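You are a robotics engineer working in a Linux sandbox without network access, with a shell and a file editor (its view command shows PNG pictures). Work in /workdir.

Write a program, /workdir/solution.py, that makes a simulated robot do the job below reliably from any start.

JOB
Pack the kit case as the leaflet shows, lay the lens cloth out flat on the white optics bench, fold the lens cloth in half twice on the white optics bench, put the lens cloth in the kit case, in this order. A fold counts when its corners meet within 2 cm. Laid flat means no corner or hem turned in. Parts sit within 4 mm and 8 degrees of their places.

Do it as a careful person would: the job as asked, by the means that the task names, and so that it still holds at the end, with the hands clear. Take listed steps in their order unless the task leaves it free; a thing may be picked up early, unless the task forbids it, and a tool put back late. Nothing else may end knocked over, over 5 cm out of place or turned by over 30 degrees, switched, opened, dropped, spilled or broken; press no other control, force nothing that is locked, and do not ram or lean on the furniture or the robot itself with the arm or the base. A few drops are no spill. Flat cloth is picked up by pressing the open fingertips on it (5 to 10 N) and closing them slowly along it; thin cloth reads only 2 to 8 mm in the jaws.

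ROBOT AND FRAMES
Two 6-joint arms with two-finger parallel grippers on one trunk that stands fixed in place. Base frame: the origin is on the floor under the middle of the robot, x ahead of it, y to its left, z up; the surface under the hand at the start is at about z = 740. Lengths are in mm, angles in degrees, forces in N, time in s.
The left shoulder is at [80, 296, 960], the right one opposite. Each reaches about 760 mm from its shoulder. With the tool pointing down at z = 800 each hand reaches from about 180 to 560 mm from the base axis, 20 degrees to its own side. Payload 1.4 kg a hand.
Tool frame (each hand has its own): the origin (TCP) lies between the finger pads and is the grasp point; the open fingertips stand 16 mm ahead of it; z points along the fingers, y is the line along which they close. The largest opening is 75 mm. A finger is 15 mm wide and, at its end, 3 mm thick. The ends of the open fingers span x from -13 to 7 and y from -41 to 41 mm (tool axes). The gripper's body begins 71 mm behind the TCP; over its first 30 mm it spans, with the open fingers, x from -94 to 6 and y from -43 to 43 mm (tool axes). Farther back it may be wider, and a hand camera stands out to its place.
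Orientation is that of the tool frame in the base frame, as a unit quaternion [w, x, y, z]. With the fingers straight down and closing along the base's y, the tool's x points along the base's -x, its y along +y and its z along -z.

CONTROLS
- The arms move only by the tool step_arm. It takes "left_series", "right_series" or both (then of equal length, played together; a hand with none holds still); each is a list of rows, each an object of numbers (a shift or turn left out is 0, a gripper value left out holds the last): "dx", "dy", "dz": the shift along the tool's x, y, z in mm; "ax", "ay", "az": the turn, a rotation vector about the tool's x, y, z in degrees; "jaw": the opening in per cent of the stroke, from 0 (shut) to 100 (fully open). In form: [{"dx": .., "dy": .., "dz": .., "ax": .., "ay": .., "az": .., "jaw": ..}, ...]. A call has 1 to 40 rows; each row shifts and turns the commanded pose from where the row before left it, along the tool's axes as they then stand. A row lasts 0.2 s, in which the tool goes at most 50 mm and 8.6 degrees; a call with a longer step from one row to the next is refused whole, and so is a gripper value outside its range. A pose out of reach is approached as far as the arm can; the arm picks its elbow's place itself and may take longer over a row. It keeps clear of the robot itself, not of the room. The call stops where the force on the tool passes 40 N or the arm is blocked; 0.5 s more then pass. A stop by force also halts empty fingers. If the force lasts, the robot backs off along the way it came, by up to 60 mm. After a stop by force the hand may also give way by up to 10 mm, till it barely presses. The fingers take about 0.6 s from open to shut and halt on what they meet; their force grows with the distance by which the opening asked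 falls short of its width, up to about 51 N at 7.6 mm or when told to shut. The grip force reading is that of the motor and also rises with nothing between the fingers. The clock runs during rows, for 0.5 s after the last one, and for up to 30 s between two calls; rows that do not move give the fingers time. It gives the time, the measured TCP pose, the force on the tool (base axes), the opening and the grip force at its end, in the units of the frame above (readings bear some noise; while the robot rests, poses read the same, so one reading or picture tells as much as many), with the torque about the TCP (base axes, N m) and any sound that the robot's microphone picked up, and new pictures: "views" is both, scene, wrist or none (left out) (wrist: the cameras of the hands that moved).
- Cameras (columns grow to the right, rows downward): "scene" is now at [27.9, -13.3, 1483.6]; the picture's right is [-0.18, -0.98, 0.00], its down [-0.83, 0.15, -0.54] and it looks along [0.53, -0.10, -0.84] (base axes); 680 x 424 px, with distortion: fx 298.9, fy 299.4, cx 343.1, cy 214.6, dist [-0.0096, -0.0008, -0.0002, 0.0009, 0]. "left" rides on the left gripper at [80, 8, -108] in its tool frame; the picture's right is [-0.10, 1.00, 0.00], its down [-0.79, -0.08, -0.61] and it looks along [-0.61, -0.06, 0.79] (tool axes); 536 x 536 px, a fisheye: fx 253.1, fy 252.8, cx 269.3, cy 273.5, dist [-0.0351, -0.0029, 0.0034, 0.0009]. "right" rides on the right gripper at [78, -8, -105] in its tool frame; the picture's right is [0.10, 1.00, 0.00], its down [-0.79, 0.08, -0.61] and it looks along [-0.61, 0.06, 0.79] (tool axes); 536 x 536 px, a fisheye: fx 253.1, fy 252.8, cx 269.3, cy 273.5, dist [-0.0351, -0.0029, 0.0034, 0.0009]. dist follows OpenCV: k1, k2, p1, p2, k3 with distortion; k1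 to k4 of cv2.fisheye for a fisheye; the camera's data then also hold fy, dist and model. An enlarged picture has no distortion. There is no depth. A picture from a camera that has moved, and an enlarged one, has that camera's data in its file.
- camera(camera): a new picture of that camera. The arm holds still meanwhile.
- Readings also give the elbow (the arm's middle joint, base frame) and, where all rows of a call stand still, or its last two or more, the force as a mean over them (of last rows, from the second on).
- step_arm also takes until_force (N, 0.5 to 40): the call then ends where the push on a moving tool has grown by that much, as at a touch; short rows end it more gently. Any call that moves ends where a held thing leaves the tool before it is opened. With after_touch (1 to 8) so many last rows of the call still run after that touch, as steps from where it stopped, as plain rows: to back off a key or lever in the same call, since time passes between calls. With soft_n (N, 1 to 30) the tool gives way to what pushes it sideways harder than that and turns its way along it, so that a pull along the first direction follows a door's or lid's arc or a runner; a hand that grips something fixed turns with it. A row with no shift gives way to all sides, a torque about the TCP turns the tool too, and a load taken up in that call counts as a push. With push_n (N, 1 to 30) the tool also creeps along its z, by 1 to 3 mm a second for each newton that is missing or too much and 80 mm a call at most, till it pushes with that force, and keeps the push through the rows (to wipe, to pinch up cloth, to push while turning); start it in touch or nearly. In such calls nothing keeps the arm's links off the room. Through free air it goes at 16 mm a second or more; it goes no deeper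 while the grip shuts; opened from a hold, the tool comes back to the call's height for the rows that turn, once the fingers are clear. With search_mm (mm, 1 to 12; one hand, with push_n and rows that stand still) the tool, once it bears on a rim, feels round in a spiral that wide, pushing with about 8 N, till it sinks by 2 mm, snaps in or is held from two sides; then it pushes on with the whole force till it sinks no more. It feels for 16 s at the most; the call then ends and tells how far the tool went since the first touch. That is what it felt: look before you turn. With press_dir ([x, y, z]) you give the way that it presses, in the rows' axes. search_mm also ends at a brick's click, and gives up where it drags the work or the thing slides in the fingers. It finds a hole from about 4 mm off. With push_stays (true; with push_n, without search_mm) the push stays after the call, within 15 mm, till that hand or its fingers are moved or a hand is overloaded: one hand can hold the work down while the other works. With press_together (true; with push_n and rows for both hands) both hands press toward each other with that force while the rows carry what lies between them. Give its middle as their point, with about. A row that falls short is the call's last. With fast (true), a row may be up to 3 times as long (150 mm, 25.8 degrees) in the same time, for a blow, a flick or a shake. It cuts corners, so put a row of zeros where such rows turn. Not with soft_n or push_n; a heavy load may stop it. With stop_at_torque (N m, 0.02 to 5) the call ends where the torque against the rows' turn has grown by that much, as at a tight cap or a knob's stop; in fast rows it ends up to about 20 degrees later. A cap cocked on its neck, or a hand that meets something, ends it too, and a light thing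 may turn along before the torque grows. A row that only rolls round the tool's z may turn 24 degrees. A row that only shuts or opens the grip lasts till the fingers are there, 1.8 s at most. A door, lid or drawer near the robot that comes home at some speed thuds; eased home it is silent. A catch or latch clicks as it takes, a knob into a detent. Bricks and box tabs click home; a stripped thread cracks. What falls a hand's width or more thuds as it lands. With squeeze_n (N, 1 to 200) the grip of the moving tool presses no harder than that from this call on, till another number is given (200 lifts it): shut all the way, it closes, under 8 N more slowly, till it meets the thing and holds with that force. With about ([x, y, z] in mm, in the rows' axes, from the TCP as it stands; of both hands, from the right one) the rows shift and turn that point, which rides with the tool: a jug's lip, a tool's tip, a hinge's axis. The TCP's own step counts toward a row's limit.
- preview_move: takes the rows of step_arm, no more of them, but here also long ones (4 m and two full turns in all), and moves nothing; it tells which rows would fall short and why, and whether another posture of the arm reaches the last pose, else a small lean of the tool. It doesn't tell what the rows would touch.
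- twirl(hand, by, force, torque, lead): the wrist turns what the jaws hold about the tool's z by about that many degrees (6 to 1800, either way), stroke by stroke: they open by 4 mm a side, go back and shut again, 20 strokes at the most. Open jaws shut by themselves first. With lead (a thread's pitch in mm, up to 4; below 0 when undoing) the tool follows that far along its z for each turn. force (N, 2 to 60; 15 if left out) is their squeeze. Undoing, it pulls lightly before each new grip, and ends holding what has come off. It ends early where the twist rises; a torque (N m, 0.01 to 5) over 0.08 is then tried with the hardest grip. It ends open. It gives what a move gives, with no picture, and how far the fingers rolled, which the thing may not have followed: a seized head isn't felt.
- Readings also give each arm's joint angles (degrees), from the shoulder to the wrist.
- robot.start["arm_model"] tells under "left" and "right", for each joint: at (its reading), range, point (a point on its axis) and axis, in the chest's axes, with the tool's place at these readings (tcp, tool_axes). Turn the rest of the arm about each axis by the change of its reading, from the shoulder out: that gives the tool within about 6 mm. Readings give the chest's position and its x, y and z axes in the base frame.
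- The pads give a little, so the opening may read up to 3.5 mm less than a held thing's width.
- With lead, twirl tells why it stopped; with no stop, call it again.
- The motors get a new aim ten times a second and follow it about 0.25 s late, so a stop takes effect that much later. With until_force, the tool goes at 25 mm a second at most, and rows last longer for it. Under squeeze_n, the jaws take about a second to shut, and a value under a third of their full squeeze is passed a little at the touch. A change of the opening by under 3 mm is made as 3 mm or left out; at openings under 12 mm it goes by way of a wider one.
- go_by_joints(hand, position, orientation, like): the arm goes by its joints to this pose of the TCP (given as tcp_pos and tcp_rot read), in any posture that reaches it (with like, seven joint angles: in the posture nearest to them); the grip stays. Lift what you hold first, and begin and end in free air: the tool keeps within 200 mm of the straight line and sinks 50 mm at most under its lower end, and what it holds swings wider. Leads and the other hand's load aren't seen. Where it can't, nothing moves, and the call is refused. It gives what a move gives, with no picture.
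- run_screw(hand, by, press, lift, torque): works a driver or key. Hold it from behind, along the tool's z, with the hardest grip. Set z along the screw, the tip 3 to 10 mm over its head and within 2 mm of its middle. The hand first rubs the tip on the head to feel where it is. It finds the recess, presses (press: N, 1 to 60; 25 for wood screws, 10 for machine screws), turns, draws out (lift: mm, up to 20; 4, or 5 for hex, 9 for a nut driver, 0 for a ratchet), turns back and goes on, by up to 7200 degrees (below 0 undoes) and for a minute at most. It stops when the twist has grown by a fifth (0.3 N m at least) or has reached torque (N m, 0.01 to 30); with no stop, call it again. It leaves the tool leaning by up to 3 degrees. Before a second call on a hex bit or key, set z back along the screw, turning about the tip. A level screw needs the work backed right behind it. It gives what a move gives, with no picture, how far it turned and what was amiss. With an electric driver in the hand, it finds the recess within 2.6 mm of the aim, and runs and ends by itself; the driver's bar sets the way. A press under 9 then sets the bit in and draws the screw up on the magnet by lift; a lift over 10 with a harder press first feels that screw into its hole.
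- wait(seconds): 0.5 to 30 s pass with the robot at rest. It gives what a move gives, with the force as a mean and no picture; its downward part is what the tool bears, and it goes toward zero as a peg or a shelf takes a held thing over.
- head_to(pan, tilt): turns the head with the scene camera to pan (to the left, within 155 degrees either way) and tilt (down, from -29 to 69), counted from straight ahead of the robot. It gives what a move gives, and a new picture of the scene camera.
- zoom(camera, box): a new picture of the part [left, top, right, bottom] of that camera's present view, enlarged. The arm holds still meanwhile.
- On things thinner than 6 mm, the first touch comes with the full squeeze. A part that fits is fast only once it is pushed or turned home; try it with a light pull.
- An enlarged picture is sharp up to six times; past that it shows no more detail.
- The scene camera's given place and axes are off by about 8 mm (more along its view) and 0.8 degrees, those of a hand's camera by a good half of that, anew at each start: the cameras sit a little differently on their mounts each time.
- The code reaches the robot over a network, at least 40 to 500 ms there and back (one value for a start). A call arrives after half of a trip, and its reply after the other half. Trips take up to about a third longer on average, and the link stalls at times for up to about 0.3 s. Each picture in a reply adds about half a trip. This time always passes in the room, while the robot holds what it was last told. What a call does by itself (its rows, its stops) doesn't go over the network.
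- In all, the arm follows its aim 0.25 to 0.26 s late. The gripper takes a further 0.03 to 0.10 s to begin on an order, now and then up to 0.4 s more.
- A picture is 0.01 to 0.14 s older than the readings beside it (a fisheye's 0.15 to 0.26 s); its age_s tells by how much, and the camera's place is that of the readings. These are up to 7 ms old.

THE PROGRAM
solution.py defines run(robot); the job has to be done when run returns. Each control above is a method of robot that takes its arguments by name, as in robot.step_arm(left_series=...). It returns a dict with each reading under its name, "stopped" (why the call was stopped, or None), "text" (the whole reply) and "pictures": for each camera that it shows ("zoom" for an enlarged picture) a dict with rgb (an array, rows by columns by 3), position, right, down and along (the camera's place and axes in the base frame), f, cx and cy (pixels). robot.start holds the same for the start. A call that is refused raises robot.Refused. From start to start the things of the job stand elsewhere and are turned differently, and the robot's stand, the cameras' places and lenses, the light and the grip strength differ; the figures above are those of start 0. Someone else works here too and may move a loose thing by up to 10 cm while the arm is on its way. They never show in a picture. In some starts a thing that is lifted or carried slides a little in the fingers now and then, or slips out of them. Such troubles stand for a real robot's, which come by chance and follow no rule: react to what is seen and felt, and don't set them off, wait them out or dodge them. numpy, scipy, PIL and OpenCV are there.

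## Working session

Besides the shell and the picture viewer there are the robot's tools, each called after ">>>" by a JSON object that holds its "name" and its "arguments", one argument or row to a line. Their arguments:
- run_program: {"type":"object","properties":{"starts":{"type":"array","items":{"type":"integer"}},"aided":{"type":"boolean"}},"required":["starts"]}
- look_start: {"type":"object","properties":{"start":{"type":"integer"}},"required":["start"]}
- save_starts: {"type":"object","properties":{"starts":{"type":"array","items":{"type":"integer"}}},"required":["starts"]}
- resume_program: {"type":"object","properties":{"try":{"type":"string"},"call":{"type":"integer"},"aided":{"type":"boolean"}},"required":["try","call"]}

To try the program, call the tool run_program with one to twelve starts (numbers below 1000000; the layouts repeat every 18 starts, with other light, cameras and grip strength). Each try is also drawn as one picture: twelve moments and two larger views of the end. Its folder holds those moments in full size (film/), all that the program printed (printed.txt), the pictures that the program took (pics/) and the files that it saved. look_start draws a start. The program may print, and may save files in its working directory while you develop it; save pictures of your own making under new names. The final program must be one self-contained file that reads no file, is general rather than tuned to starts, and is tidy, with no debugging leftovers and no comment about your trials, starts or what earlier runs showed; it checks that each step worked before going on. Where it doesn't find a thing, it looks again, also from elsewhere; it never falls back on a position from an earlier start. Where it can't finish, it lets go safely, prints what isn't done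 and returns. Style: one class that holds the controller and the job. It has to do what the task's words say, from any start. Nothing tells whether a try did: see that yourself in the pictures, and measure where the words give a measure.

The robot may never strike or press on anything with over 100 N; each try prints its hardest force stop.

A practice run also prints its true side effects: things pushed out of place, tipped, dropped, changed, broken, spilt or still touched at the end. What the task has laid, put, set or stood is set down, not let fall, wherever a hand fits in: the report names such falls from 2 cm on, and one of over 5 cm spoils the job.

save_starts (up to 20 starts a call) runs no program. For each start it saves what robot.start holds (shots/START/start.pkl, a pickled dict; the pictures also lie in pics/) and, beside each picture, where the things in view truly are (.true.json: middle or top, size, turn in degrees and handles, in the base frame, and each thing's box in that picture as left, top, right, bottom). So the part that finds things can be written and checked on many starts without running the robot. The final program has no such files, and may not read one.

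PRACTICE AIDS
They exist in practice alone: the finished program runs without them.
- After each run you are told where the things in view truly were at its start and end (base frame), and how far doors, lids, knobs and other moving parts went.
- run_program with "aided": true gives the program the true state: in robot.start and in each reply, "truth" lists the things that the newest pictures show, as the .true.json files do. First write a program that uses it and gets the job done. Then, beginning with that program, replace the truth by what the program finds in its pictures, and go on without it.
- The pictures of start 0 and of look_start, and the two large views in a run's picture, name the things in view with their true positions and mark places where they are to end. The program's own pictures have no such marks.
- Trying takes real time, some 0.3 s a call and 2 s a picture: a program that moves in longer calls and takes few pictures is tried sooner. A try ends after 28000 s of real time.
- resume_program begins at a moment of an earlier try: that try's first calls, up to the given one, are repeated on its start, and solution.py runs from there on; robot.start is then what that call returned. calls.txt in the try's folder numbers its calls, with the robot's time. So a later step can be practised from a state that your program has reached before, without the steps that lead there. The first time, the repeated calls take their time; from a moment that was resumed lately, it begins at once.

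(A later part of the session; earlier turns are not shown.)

```bash
cd /workdir; cat src/00_head.py
```

```text
"""Packs the vision kit, then spreads the lens cloth, folds it twice and stows it in the case.

The arms' readings are off by degrees, so one Kalman filter holds the errors of arms and cameras
together with the poses of all things. It is fed with outlines seen in the pictures.
Lengths are in mm and angles in degrees, joint angles in radians. Poses are 4 x 4 matrices.
"""
import functools
import itertools
from collections import namedtuple

import cv2
import numpy as np
from scipy import ndimage

BENCH = 740.0
SIDE = {"left": 1, "right": -1}
OTHER = {"left": "right", "right": "left"}
UP = np.array([0.0, 0.0, 1.0])


def unit(v):
    v = np.asarray(v, float)
    return v / (np.linalg.norm(v, axis=-1, keepdims=True) + 1e-12)


def length(v):
    return np.linalg.norm(v, axis=-1)


def heading(v):
    return np.degrees(np.arctan2(v[1], v[0]))


def toward(angle):
    return np.array([np.cos(np.radians(angle)), np.sin(np.radians(angle)), 0.0])


def wrap(angle, period=360.0):
    return (angle + period / 2) % period - period / 2


def crossing(a, along_a, b, along_b):
    """Where two level lines meet."""
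    return a + along_a * np.cross(b - a, along_b)[2] / (np.cross(along_a, along_b)[2] + 1e-9)


def line_through(points):
    """A point on, and the direction of, the level line that fits these points best."""
    dx, dy, x, y = cv2.fitLine(points[:, :2].astype(np.float32), cv2.DIST_L1, 0, 0.01, 0.01).ravel()
    return np.array([x, y, points[0, 2]]), np.array([dx, dy, 0.0])


def area(loop):
    return cv2.contourArea(loop[:, :2].astype(np.float32))


def stretch(loop, first, last):
    """The points of a closed outline from one index on to another."""
    return np.roll(loop, -first, 0)[:max((last - first) % len(loop), 8)]


def at_height(point, z):
    return np.array([point[0], point[1], z], float)


def turn(vector):
    return cv2.Rodrigues(np.radians(np.asarray(vector, float)))[0]


def turn_vector(matrix):
    return np.degrees(cv2.Rodrigues(np.ascontiguousarray(matrix))[0].ravel())


def frame(position=(0, 0, 0), axes=None):
    pose = np.eye(4)
    pose[:3, 3] = position
    if axes is not None:
        pose[:3, :3] = axes
    return pose


def nudge(six):
    return frame(six[:3], turn(six[3:]))


def inverse(pose):
    return frame(-pose[:3, 3] @ pose[:3, :3], pose[:3, :3].T)


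def apply(pose, points):
    return np.asarray(points, float) @ pose[:3, :3].T + pose[:3, 3]


def shifted(pose, shift):
    return frame(pose[:3, 3] + shift, pose[:3, :3])


def gap(start, end):
    """The shift and the turn, in base axes, that lead from one pose to another."""
    return end[:3, 3] - start[:3, 3], turn_vector(end[:3, :3] @ start[:3, :3].T)


def blend(start, end, share):
    shift, twist = gap(start, end)
    return frame(start[:3, 3] + share * shift, turn(share * twist) @ start[:3, :3])


def tool_axes(yaw, tilt=0.0, roll=0.0):
    """Fingers down; tilt swings their tips toward the heading yaw, roll to the left of it."""
    return turn(UP * yaw) @ turn([roll, 0, 0]) @ turn([0, 180 - tilt, 0])


def lying(pose):
    return pose[2, 2] < 0.7


def ring(radius, z):
    angles = np.linspace(0, 2 * np.pi, 32, endpoint=False)
    return np.c_[radius * np.cos(angles), radius * np.sin(angles), np.full(32, z)]


def box(xs, ys, zs):
    return np.array(list(itertools.product(xs, ys, zs)), float)


def filled(piece):
    """Points all over a convex piece."""
    pairs = np.array(list(itertools.combinations(piece, 2)))
    return np.concatenate([piece] + [share * pairs[:, 0] + (1 - share) * pairs[:, 1] for share in (0.25, 0.5, 0.75)])


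def outside_box(points, low, high):
    """How far points lie outside of a box; below 0 they are inside."""
    beyond = np.maximum(np.asarray(low) - points, points - np.asarray(high))
    return length(beyond.clip(0)) + beyond.max(-1).clip(max=0)


# Things are unions of convex pieces. Their origin is the middle of the underside.
SHAPES = {
    "case": [box((-148, 148), (-110, 110), (0, 34))],
    "camera": [box((-14.4, 14.4), (-14.4, 14.4), (0, 37.9)), np.r_[ring(13.7, 38), ring(13.7, 50)]],
    "lens": [np.r_[ring(16.6, 0), ring(17.05, 30), ring(17.05, 44), ring(14.2, 50)]],
    "dust cap": [np.r_[ring(17.1, 0), ring(17.1, 15), ring(16.1, 16)]],
    "lens cap": [np.r_[ring(18, 0), ring(18, 15), ring(17, 16)]],
}
# The straight stretches of the case's rim: middle of the outer edge, heading outward, half length.
CASE_RIM = [((148, 0), 0, 106), ((110, 110), 90, 34), ((110, -110), -90, 34), ((-38, 109.7), 90, 98),
            ((-38, -109.7), -90, 98), ((-147.7, 0), 180, 98), ((71.7, 0), 0, 98)]
PARTS = ("camera", "lens", "dust cap", "lens cap")
CAPS = {"dust cap": "camera", "lens cap": "lens"}
HEIGHT = {name: max(piece[:, 2].max() for piece in pieces) for name, pieces in SHAPES.items()}
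# Where each part belongs: on which thing, and where in that thing's frame.
SEATS = {"camera": ("case", (108, 53.5, 4)), "lens": ("case", (108, -53.5, 4)),
         "dust cap": ("camera", (0, 0, 46)), "lens cap": ("lens", (0, 0, 44))}
DEPTH = {"camera": 24, "lens": 24, "dust cap": 4, "lens cap": 6}
TRAY = (-38, 0, 4)
FOAM = 28.0
CLOTH = 290.0
CURL = 6.5  # How far a corner that lies flat may fall short of its sides' meeting point.
SLANT = -12.5  # The shear of the flat cloth with which its corners meet best.
WIDTH = {"camera": 29, "lens": 34, "dust cap": 34, "lens cap": 36}
HUES = {"lens cap": (0, 11), "cloth": (21, 9), "dust cap": (46, 12), "camera": (220, 18)}

# Coarse brightness patterns in cells of 30 mm: the leaflet's print and the case amid the bench.
LEAFLET_PRINT = ("88888888888889 89869968977985 97799999999988 84477585489678 75686556567557 "
                 "78768778777668 88878435883369 86786443884469 64674447884468 65578768875578")
CASE_PRINT = "999999999 " + "911111119 " * 3 + "933333339 " * 7 + "777777777 999999999"
LEAFLET_SLOPE = np.array([0.454, 0, 0.891])

# The gripper in its tool frame; a finger's y counts from its pad outward.
FINGER_END = np.r_[box((-5.5, 5.5), (0.2, 2), (16,)), box((-8, 7), (0.2, 2.5), (14,)),
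                   box((-31,), (1.1, 6.9), (-9,)), box((7,), (0.2, 6.9), (-9,))]
FINGER_ROOT = np.r_[box((-33, 8), (-1, 8), (-8,)), box((-94, 8), (-1, 35), (-70,))]
GRIPPER = [box((-96, 10), (-50, 50), (-105, -68)), box((-80, -10), (-34, 34), (-200, -100))]
TIP = np.array([0.0, 0.0, 16.0])
BOARD = ((0, -260, 850), (152, 260, 898))  # It stands out from the trunk.
SHOULDER = np.array([60.0, 300.0, 960.0])
LINKS = (264.0, 252.3, 74.0)
WRIST_TO_TCP = np.array([44.5, 0.0, 166.2])
STIFFNESS = np.array([80e3, 80e3, 80e3, 10e3, 10e3, 10e3])  # N mm per radian
MID_POSTURE = np.array([0.0, 0.5, 1.2, 0.9, 0.0, 0.0])


def girth(name, in_hand):
    """How far a part holds the fingers apart, if it is at this pose in the tool frame."""
    return HEIGHT[name] if abs(in_hand[1, 2]) > 0.7 else WIDTH[name]


def joints(hand, pose):
    """Joint angles for a tool pose: yaw, three pitches, wrist swing and roll."""
    x, z = pose[:3, 0], pose[:3, 2]
    wrist = apply(pose, -WRIST_TO_TCP) - SHOULDER * [1, SIDE[hand], 1]
    yaw = np.arctan2(wrist[1], wrist[0])
    out = np.array([np.cos(yaw), np.sin(yaw), 0])
    across = np.array([-out[1], out[0], 0])
    last = np.arctan2(z @ out, z[2]) % (2 * np.pi)
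    reach, rise = wrist @ out - 20 - LINKS[2] * np.sin(last), wrist[2] - LINKS[2] * np.cos(last)
    upper, fore = LINKS[:2]
    elbow = np.arccos(np.clip((reach ** 2 + rise ** 2 - upper ** 2 - fore ** 2) / (2 * upper * fore), -1, 1))
    lift = np.arctan2(reach, rise) - np.arctan2(fore * np.sin(elbow), upper + fore * np.cos(elbow))
    unrolled = np.cos(last) * out - np.sin(last) * UP
    roll = np.arctan2(-unrolled @ pose[:3, 1], unrolled @ x)
    return np.array([yaw, lift, elbow, last - lift - elbow, np.arcsin(np.clip(z @ across, -1, 1)), roll])


def chain(hand, q):
    """The tool pose for these joint angles, and a point and the axis of each joint."""
    out = np.array([np.cos(q[0]), np.sin(q[0]), 0])
    across = np.array([-out[1], out[0], 0])
    points = [SHOULDER * [1, SIDE[hand], 1]]
    points.append(points[0] + 20 * out)
    for pitch, link in zip(np.cumsum(q[1:4]), LINKS):
        along = np.sin(pitch) * out + np.cos(pitch) * UP
        points.append(points[-1] + link * along)
    x = np.cos(pitch) * out - np.sin(pitch) * UP
    y, z = np.cos(q[4]) * across - np.sin(q[4]) * along, np.cos(q[4]) * along + np.sin(q[4]) * across
    axes = np.array([np.cos(q[5]) * x + np.sin(q[5]) * y, np.cos(q[5]) * y - np.sin(q[5]) * x, z]).T
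    pose = frame(points[-1] + axes @ WRIST_TO_TCP, axes)
    return pose, np.array(points + points[-1:]), np.array([UP, across, across, across, -x, z])


def slack(hand, pose):
    """How many degrees the tightest joint is from its limit in this pose, or the wrist from the trunk."""
    q = np.degrees(joints(hand, pose))
    off_trunk = (apply(pose, -WRIST_TO_TCP)[0] - 238) / 2 + max(pose[2, 3] - 940, 0)
    return min(q[2] - 18, 152 - q[2], q[1] + 60, 86 - abs(q[3]), 80 - abs(q[4]), 115 - abs(q[5]), off_trunk)


def to_pixels(view, points):
    """Projects points that are given in the camera's own frame."""
    x, y, z = np.moveaxis(points, -1, 0)
    k = view.get("dist", (0, 0, 0, 0))
    radius = np.hypot(x, y) + 1e-9
    if view.get("model") == "fisheye":
        t = np.minimum(np.arctan2(radius, z), 1.6)
        scale = t * (1 + k[0] * t ** 2 + k[1] * t ** 4 + k[2] * t ** 6 + k[3] * t ** 8) / radius
    else:
        t = np.minimum(radius / np.maximum(z, 1e-3), 2.0)
        scale = t * (1 + k[0] * t ** 2 + k[1] * t ** 4) / radius
    return np.stack([view["cx"] - 0.5 + view["f"] * x * scale,
                     view["cy"] - 0.5 + view.get("fy", view["f"]) * y * scale], -1)


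def to_rays(view, pixels):
    """Unit rays through pixels, in the camera's own frame."""
    pixels = np.asarray(pixels, float)
    x = (pixels[..., 0] + 0.5 - view["cx"]) / view["f"]
    y = (pixels[..., 1] + 0.5 - view["cy"]) / view.get("fy", view["f"])
    fisheye = view.get("model") == "fisheye"
    k = view.get("dist", (0, 0, 0, 0))
    t = radius = np.hypot(x, y) + 1e-9
    for _ in range(6):
        t = radius / (1 + k[0] * t ** 2 + k[1] * t ** 4 + fisheye * (k[2] * t ** 6 + k[3] * t ** 8))
    angle = t if fisheye else np.arctan(t)
    return np.stack([x / radius * np.sin(angle), y / radius * np.sin(angle), np.cos(angle)], -1)


def in_picture(view, pixels, margin=4):
    size = np.array(view["rgb"].shape[1::-1])
    inside = ((pixels > margin) & (pixels < size - 1 - margin)).all(-1)
    if view.get("model") == "fisheye":
        inside &= length(pixels - [view["cx"], view["cy"]]) < size[0] / 2 - 6 - margin
    return inside


def sample(image, pixels, order=1):
    return ndimage.map_coordinates(image, [pixels[..., 1], pixels[..., 0]], order=order, mode="nearest")


def blur(image, sigma):
    return cv2.GaussianBlur(np.asarray(image, np.float32), (0, 0), sigma)


def disc(radius):
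    return cv2.getStructuringElement(cv2.MORPH_ELLIPSE, (2 * int(radius) + 1,) * 2)


def coloured(view, name):
    """Which pixels have the colour of this thing."""
    if "hsv" not in view:
        view["hsv"] = cv2.split(cv2.cvtColor(blur(view["rgb"] / 255.0, 0.6), cv2.COLOR_RGB2HSV))
    hue, saturation, value = view["hsv"]
    if name in HUES:
        return (np.abs(wrap(hue - HUES[name][0])) < HUES[name][1]) & (saturation > 0.42) & (value > 0.1)
    white = np.percentile(value[::4, ::4], 85)
    return value < 0.36 * white if name == "lens" else (value > 0.6 * white) & (saturation < 0.27)


def grid(xs, ys, z=BENCH):
    return np.stack(np.meshgrid(xs, ys, [z], indexing="ij"), -1)[:, :, 0].astype(float)


def silhouette(corners):
    """The corners of a convex piece that lie on its outline as seen from the origin, in order."""
    axis = unit(unit(corners).mean(0))
    right = unit(np.cross([0.01, 1, 0.02], axis))
    flat = np.c_[corners @ right, corners @ np.cross(axis, right)] / np.maximum(corners @ axis, 1)[:, None]
    return cv2.convexHull((1000 * flat).astype(np.float32), returnPoints=False)[:, 0]


def beyond_outline(rim, rays):
    """The angle (radians) by which rays pass outside of an outline; below 0 they hit the piece."""
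    return -(rays @ unit(np.cross(rim, np.roll(rim, -1, 0))).T).min(-1)
```

```bash
cd /workdir; cat src/10_core.py
```

```text
Corner = namedtuple("Corner", "tip out flaw")
Sheet = namedtuple("Sheet", "far_left near_left near_right far_right")
# The inner finger comes down on the cloth at the spot, the outer one a span from it toward the heading out.
Pinch = namedtuple("Pinch", "spot out yaw span least_tilt roll")


class Setback(Exception):
    """A step did not work out and has to be begun again."""


class KitPacker:
    def __init__(self, robot):
        self.robot = robot
        self.reply = robot.start
        self.random = np.random.default_rng(0)
        self.mean, self.cov, self.slots = np.zeros(0), np.zeros((0, 0)), {}
        self.things, self.handled, self.clicked = {}, set(), set()
        self.leaflet = self.front_edge = self.at_work = self.girth = self.taken_from = None
        self.lays, self.rounds, self.openness, self.loose_end, self.spine = 0, 1, [], -30, None
        self.aim = {hand: self.read_pose(hand) for hand in SIDE}
        self.traces, self.steps = {}, []
        self.posture = {hand: joints(hand, self.aim[hand]) for hand in SIDE}
        self.scene = self.view(robot.start, "scene")
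        self.reset("scene mount", [6, 6, 10, 0.6, 0.6, 0.6])
        for hand in SIDE:
            self.reset(hand + " mount", [3, 3, 5, 0.4, 0.4, 0.4])
            self.reset(hand + " zero", [1.5, 1.5, 2.5, 2.5, 2.5, 1.5])
            self.reset(hand + " gain", [0.6, 1, 1, 1, 0.6, 0.3])
            self.reset(hand + " base", [10, 6, 5, 0.4, 0.8, 0.2])
            self.reset(hand + " play", self.PLAY)

    # ------------------------------------------------------------------ calls and pictures

    def call(self, control, **arguments):
        reply = getattr(self.robot, control)(**arguments)
        if self.at_work in CAPS and any(sound in str(reply.get("heard")) for sound in ("snap", "click")):
            self.clicked.add(self.at_work)
        if "left_tcp_pos" in reply:
            self.reply = reply
            for hand in SIDE:
                posture = joints(hand, self.read_pose(hand))
                self.forget_play(hand, length(posture - self.posture[hand]))
                self.posture[hand] = posture
        return reply

    def read_pose(self, hand):
        w, *xyz = self.reply[hand + "_tcp_rot"]
        angle = 2 * np.degrees(np.arctan2(length(xyz), w))
        return frame(self.reply[hand + "_tcp_pos"], turn(unit(xyz) * angle))

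    def opening(self, hand):
        return self.reply[hand + "_opening"]

    @staticmethod
    def view(reply, camera, key=None):
        return dict(reply["pictures"][key or camera], camera=camera)

    def picture(self, camera):
        return self.view(self.call("camera", camera=camera), camera)

    def face(self, point):
        way = np.asarray(point) - [0, 0, self.scene["position"][2]]
        tilt = np.clip(np.degrees(np.arctan2(-way[2], length(way[:2]) - 30)), 0, 66)
        self.scene = self.view(self.call("head_to", pan=float(heading(way)), tilt=float(tilt)), "scene")

    def close_up(self, points):
        """An enlarged picture of the scene camera that just holds these points."""
        if not in_picture(self.scene, self.project(self.scene, points), 12).all():
            self.face(np.mean(points, 0))
        pixels = self.project(self.scene, points)
        size = np.array(self.scene["rgb"].shape[1::-1])
        half = size / 2 * np.clip((np.ptp(pixels, axis=0) / size).max(), 1 / 7, 1)
        middle = np.clip((pixels.min(0) + pixels.max(0)) / 2, half, size - half)
        edges = [int(round(v)) for v in np.r_[middle - half, middle + half]]
        return self.view(self.call("zoom", camera="scene", box=edges), "scene", "zoom")

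    # ------------------------------------------------------------------ the filter

    PLAY = np.array([1.0, 1.0, 1.0, 0.25, 0.25, 0.25])

    def reset(self, name, spread):
        """Starts the six error terms of this name anew."""
        if name not in self.slots:
            self.slots[name] = np.arange(6) + len(self.mean)
            self.mean, self.cov = np.pad(self.mean, (0, 6)), np.pad(self.cov, (0, 6))
        slot = self.slots[name]
        self.mean[slot] = self.cov[slot] = self.cov[:, slot] = 0
        self.doubt(name, spread)

    def doubt(self, name, spread):
        slot = self.slots[name]
        self.cov[slot, slot] += np.square(spread)

    def belief(self):
        return self.mean.copy(), self.cov.copy(), dict(self.things), dict(self.slots)

    def restore(self, belief):
        self.mean, self.cov, self.things, self.slots = (item.copy() for item in belief)

    def forget_play(self, hand, travel):
        """What the arm's model leaves unexplained holds only near the posture where it was seen."""
        slot, kept = self.slots[hand + " play"], np.exp(-travel / 0.7)
        self.mean[slot] *= kept
        self.cov[slot] *= kept
        self.cov[:, slot] *= kept
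        self.doubt(hand + " play", self.PLAY * np.sqrt(1 - kept ** 2))

    def put(self, name, pose, spread, parent=None):
        """Notes that a thing is about at this pose, and rides with a hand or another thing if given."""
        self.things[name] = (parent, inverse(self.pose(parent)) @ pose)
        self.reset(name, spread)

    def true_pose(self, hand, posture, mean):
        zero, gain, base, play = (mean[self.slots[hand + term]] for term in (" zero", " gain", " base", " play"))
        pose = chain(hand, posture + np.radians(zero + gain * (posture - MID_POSTURE)))[0]
        foot = SHOULDER * [1, SIDE[hand], 1]
        return shifted(nudge(base) @ shifted(pose, -foot), foot) @ nudge(play)

    def pose(self, name, mean=None):
        """The true pose of a hand or a thing."""
        mean = self.mean if mean is None else mean
        if name is None:
            return np.eye(4)
        if name in SIDE:
            return self.true_pose(name, self.posture[name], mean)
        parent, pose = self.things[name]
        return self.pose(parent, mean) @ pose @ nudge(mean[self.slots[name]])

    def place(self, name):
        return self.pose(name)[:3, 3]

    def terms(self, name):
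        """The filter's entries on which the pose of a hand or a thing depends."""
        if name in SIDE:
            return [i for term in (" zero", " gain", " base", " play") for i in self.slots[name + term]]
        return list(self.slots[name]) + self.terms(self.things[name][0]) if name in self.things else []

    def eye(self, view, mean=None):
        """The true pose of the camera that took a picture; a hand must not have moved since."""
        mean = self.mean if mean is None else mean
        camera = view["camera"]
        if "mount" not in view:
            axes = turn(turn_vector(np.array([view["right"], view["down"], view["along"]], float).T))
            view["mount"] = frame(view["position"], axes)
            if camera in SIDE:
                view["mount"] = inverse(self.read_pose(camera)) @ view["mount"]
        carrier = self.pose(camera if camera in SIDE else None, mean)
        return carrier @ view["mount"] @ nudge(mean[self.slots[camera + " mount"]])

    def project(self, view, points):
        return to_pixels(view, apply(inverse(self.eye(view)), points))

    def on_level(self, view, pixels, z=BENCH):
        """Where the rays through these pixels meet a level plane."""
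        eye = self.eye(view)
        rays = to_rays(view, pixels) @ eye[:3, :3].T
        return eye[:3, 3] + rays * ((z - eye[2, 3]) / np.minimum(rays[..., 2:], -1e-3))

    def absorb(self, terms, step, information):
        """Takes over a fit that moved these terms by step and gained this information on them."""
        prior = self.cov[np.ix_(terms, terms)]
        link = self.cov[:, terms]
        self.mean = self.mean + link @ np.linalg.solve(prior + 1e-9 * np.eye(len(terms)), step)
        self.cov = self.cov - link @ np.linalg.solve(np.eye(len(terms)) + information @ prior, information) @ link.T
        self.cov = (self.cov + self.cov.T) / 2

    # ------------------------------------------------------------------ outlines

    def pieces(self, name):
        """The convex pieces of a thing or of a hand's finger ends, in its own frame."""
        if name in SIDE:
            return [(FINGER_END + [0, self.opening(name) / 2, 0]) * [1, side, 1] for side in (1, -1)]
        return SHAPES[name]

    def hand_bulk(self, hand, opening):
        """Generous convex pieces round a gripper and, last, its camera, in the tool frame."""
        roots = [(FINGER_ROOT + [0, opening / 2, 0]) * [1, side, 1] for side in (1, -1)]
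        return roots + GRIPPER + [box((-10, 108), 8 * SIDE[hand] + np.array([-15, 15]), (-140, -98))]

    def robot_bulk(self, camera):
        """Convex pieces of the robot that may hide things from a camera, in the base frame."""
        bulk = []
        for hand in SIDE:
            pieces = self.hand_bulk(hand, self.opening(hand))
            bulk += [apply(self.pose(hand), piece) for piece in (pieces[:-1] if hand == camera else pieces)]
            if hand != camera:
                points, cube = chain(hand, self.posture[hand])[1], box(*[(-48, 48)] * 3)
                bulk += [np.r_[cube + a, cube + b, cube + a + 50 * UP] for a, b in zip(points[1:4], points[2:5])]
        return bulk

    def hidden(self, view, points):
        """Which points the robot or the leaflet hides in a picture."""
        from_base = inverse(self.eye(view))
        rays = unit(apply(from_base, points))
        sheet = apply(self.leaflet, [up * LEAFLET_SLOPE + [0, y, 0] for up in (30, 300) for y in (-210, 210)])
        rims = [apply(from_base, piece) for piece in self.robot_bulk(view["camera"]) + [sheet]]
        return np.any([beyond_outline(rim[silhouette(rim)], rays) < 0 for rim in rims], 0)

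    @staticmethod
    def case_marks(eye, focal):
        """Edges on the case's rim; the foot of the case is lost in its shadow."""
        marks = []
        for middle, angle, half in CASE_RIM:
            along, by_foam = toward(angle - 90), middle == CASE_RIM[-1][0]
            for point in at_height(middle, 34) + np.arange(-half, half, 6.0)[:, None] * along:
                wall = focal * 34 * (eye - point) @ toward(angle) / length(eye - point) ** 2
                if wall < 0:
                    marks.append((point, -along if by_foam else along, "dark"))
                elif wall > 5:
                    marks.append((point - 1.4 * toward(angle), along, "ridge"))
        return marks

    @staticmethod
    def lens_marks(eye, shaded):
        """The edge of the lens's glass and its bright ring, which also show against the dark case."""
        marks = []
        for angle in range(0, 360, 10):
            out, along = toward(angle), toward(angle - 90)
            if unit(eye - 50 * UP)[2] > 0.65 and not shaded:
                marks.append((11.7 * out + 50 * UP, along, "blue"))
            if unit(eye - 17 * out - 30 * UP) @ out > 0.2:
                marks.append((17 * out + 29.5 * UP, along, "ridge"))
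        return marks

    @staticmethod
    def outline_marks(rim):
        sides = np.roll(rim, -1, 0) - rim
        run = np.r_[0, np.cumsum(length(sides))]
        marks = np.arange(0.5, run[-1], 2.5)
        return [(rim[i] + unit(sides[i]) * (mark - run[i]), unit(sides[i]), "dark")
                for mark, i in zip(marks, np.searchsorted(run, marks) - 1)]

    def outline(self, view, names, mean):
        """Points on the free edges of these things: owner, place and tangent in its frame, kind of edge."""
        from_base = inverse(self.eye(view, mean))
        rims = []
        for name in list(self.things) + list(SIDE):
            relative = from_base @ self.pose(name, mean)
            for number, piece in enumerate(self.pieces(name)):
                rims.append((name, number, relative, piece[silhouette(apply(relative, piece))]))
        bulk = [apply(inverse(self.eye(view)), piece) for piece in self.robot_bulk(view["camera"])]
        screens = [(name, apply(relative, rim)) for name, _, relative, rim in rims]
        screens += [(None, piece[silhouette(piece)]) for piece in bulk]
        columns = []
        for index, (name, number, relative, rim) in enumerate(rims):
            if name not in names:
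                continue
            eye = inverse(relative)[:3, 3]
            marks = self.case_marks(eye, view["f"]) if name == "case" else self.outline_marks(rim)
            if name == "lens":
                marks += self.lens_marks(eye, self.things[name][0] in SIDE)
            points, along, kind = map(np.array, zip(*marks))
            seen, kind = apply(relative, points), kind.astype("U5")
            free = in_picture(view, to_pixels(view, seen))
            for other, (screen_name, screen) in enumerate(screens):
                apart = beyond_outline(screen, unit(seen)) > 3 / view["f"]
                if name in CAPS and screen_name in ("case", CAPS[name]):
                    kind[~apart] = "warm"
                elif name in PARTS and screen_name == "case":
                    apart |= self.things[name][0] is None and self.over_tray(self.place(name))
                    kind[~apart & ((name, number) == ("camera", 0))] = "blue"
                    free &= apart | (kind != "dark") & (apply(self.pose(name, mean), points)[:, 2] > BENCH + FOAM)
                elif other != index:
                    free &= apart
            columns.append((np.full(free.sum(), names.index(name)), points[free], along[free], kind[free]))
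        return [np.concatenate(column) for column in zip(*columns)]

    @staticmethod
    def shades(view):
        """For each kind of edge an image that rises outward across it, or peaks on it if it is a ridge."""
        if "shades" not in view:
            light = blur((view["rgb"] / 255.0) ** 2.2, 0.7)
            light /= np.percentile(light[::4, ::4], 90, axis=(0, 1)).astype(np.float32) + 1e-3
            red, _, blue = cv2.split(light)
            view["shades"] = {"dark": light.min(2), "ridge": np.sqrt(light.min(2) + 0.01), "warm": blue - red,
                              "blue": 2 * blur(np.sqrt(red + 0.05) - np.sqrt(blue + 0.05), 0.7)}
        return view["shades"]

    def find_edges(self, view, pixels, normals, kind, reach):
        """How far along each normal the nearest strong edge of its kind lies, and whether there is one."""
        steps = np.arange(-reach.max() - 4, reach.max() + 4.1, 0.5)
        track = pixels[:, None] + normals[:, None] * steps[:, None]
        profile = np.zeros(track.shape[:2])
        for key, image in self.shades(view).items():
            profile[kind == key] = sample(image, track[kind == key])
        inner, middle, outer = profile[:, :-12], profile[:, 6:-6], profile[:, 12:]
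        strength = profile[:, 8:-4] - profile[:, 4:-8]
        strength = np.where(kind[:, None] == "ridge", 1.5 * (middle - np.maximum(inner, outer)), strength)
        steps = steps[6:-6]
        near = np.exp(-0.5 * (steps / (1.3 * reach[:, None])) ** 2) * (np.abs(steps) <= reach[:, None])
        best, rows = np.clip(np.argmax(strength * near, 1), 1, len(steps) - 2), np.arange(len(pixels))
        before, peak, after = (strength[rows, best + i] for i in (-1, 0, 1))
        fraction = np.clip(0.25 * (before - after) / np.minimum(before - 2 * peak + after, -1e-6), -0.5, 0.5)
        clear = (kind != "dark") | (outer[rows, best] > 1.5 * inner[rows, best])
        return steps[best] + fraction, clear & (peak > 0.04)

    def match(self, view, names, terms, start, reaches):
        """Pulls the outlines onto the picture's edges, searching less widely each round."""
        def relatives(mean):
            from_base = inverse(self.eye(view, mean))
            return np.array([(from_base @ self.pose(name, mean))[:3] for name in names])

        def moved(step):
            mean = self.mean.copy()
            mean[terms] += step
            return mean

        prior = self.cov[np.ix_(terms, terms)]
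        stiffness = np.linalg.inv(prior + 1e-9 * np.eye(len(terms)))
        step = start
        slopes = np.array([relatives(moved(step + 0.01 * e)) for e in np.eye(len(terms))])
        slopes = (slopes - relatives(moved(step))) / 0.01
        for number, widest in enumerate(reaches):
            if number % 2 == 0:
                owner, places, tangents, kind = self.outline(view, names, moved(step))
                if len(owner) < 6:
                    return None
                places = np.c_[places, np.ones(len(owner))]
                shifts = np.einsum("tnij,nj->nit", slopes[:, owner], places)
            relative = relatives(moved(step))[owner]
            seen = np.einsum("nij,nj->ni", relative, places)
            pixels = to_pixels(view, seen)
            lens = np.stack([to_pixels(view, seen + 0.01 * e) - pixels for e in np.eye(3)], -1) / 0.01
            normals = unit(np.einsum("nij,njk,nk->ni", lens, relative[:, :, :3], tangents))[:, ::-1] * [1, -1]
            flow = lens @ shifts
            jacobian = np.einsum("ni,nit->nt", normals, flow)
            noise = np.hypot(0.5, 0.45 * view["f"] / length(seen))
            spread = np.sqrt(((jacobian @ prior) * jacobian).sum(1))
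            reach = np.minimum(3 * spread, widest) + 2.5 * noise
            offset, found = self.find_edges(view, pixels, normals, kind, reach)
            for _ in range(4):
                weight = found / (1 + (offset / (0.4 * reach)) ** 2) ** 2 / (0.7 * reach) ** 2
                information = jacobian.T @ (jacobian * weight[:, None])
                change = np.linalg.solve(information + stiffness, jacobian.T @ (weight * offset) - stiffness @ step)
                step, offset = step + change, offset - jacobian @ change
        hit = found & (np.abs(offset) < 1.3 * noise)
        counts = {name: (int(hit[owner == i].sum()), int((owner == i).sum())) for i, name in enumerate(names)}
        return dict(step=step, information=information, counts=counts, pixels=pixels, normals=normals, flow=flow,
                    kind=kind, score=hit.sum() - 0.3 * (~hit).sum() - 0.3 * step @ stiffness @ step)

    def likely_starts(self, view, terms, fit, count):
        """Draws from the filter's doubt the steps that lay the outlines best on the blurred picture."""
        values, vectors = np.linalg.eigh(self.cov[np.ix_(terms, terms)])
        steps = 1.2 * (self.random.normal(size=(3000, len(terms))) * np.sqrt(np.maximum(values, 0))) @ vectors.T
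        pixels = fit["pixels"][::2] + np.einsum("nit,st->sni", fit["flow"][::2], steps)
        across = 5 * fit["normals"][::2]
        image = blur(self.shades(view)["dark"], 4)
        score = np.clip(sample(image, pixels + across, 0) - sample(image, pixels - across, 0), -0.1, 0.3).sum(1)
        return steps[np.argsort(-score)[:count]]

    def observe(self, view, names=None, starts=0):
        """Fits the outlines of things to a picture and updates the filter.

        Returns for each thing in view the share of its outline that was found. Things that do not
        fit are left out of the update. With starts, that many other first guesses are tried too.
        """
        own = [view["camera"]] if view["camera"] in SIDE else []
        names = list(self.things if names is None else names)
        names += [hand for hand in own if self.reply[hand + "_grip_force"] < 5]
        shares = {}
        while names:
            terms = set(self.slots[view["camera"] + " mount"])
            terms = sorted(terms.union(*(self.terms(name) for name in names + own)))
            guesses = [np.zeros(len(terms))]
            if starts:
                first = self.match(view, names, terms, guesses[0], (0,))
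                guesses += list(self.likely_starts(view, terms, first, starts)) if first else []
            fits = [self.match(view, names, terms, guess, (14, 10, 6, 3, 1, 0, 0)) for guess in guesses]
            fit = max(filter(None, fits), key=lambda f: f["score"], default=None)
            if fit is None:
                break
            shares.update({name: hits / count for name, (hits, count) in fit["counts"].items() if count >= 8})
            wrong = [name for name in names if shares.get(name, 1) < 0.45]
            if not wrong:
                self.absorb(terms, fit["step"], fit["information"])
                break
            names = [name for name in names if name not in wrong]
        return shares
```

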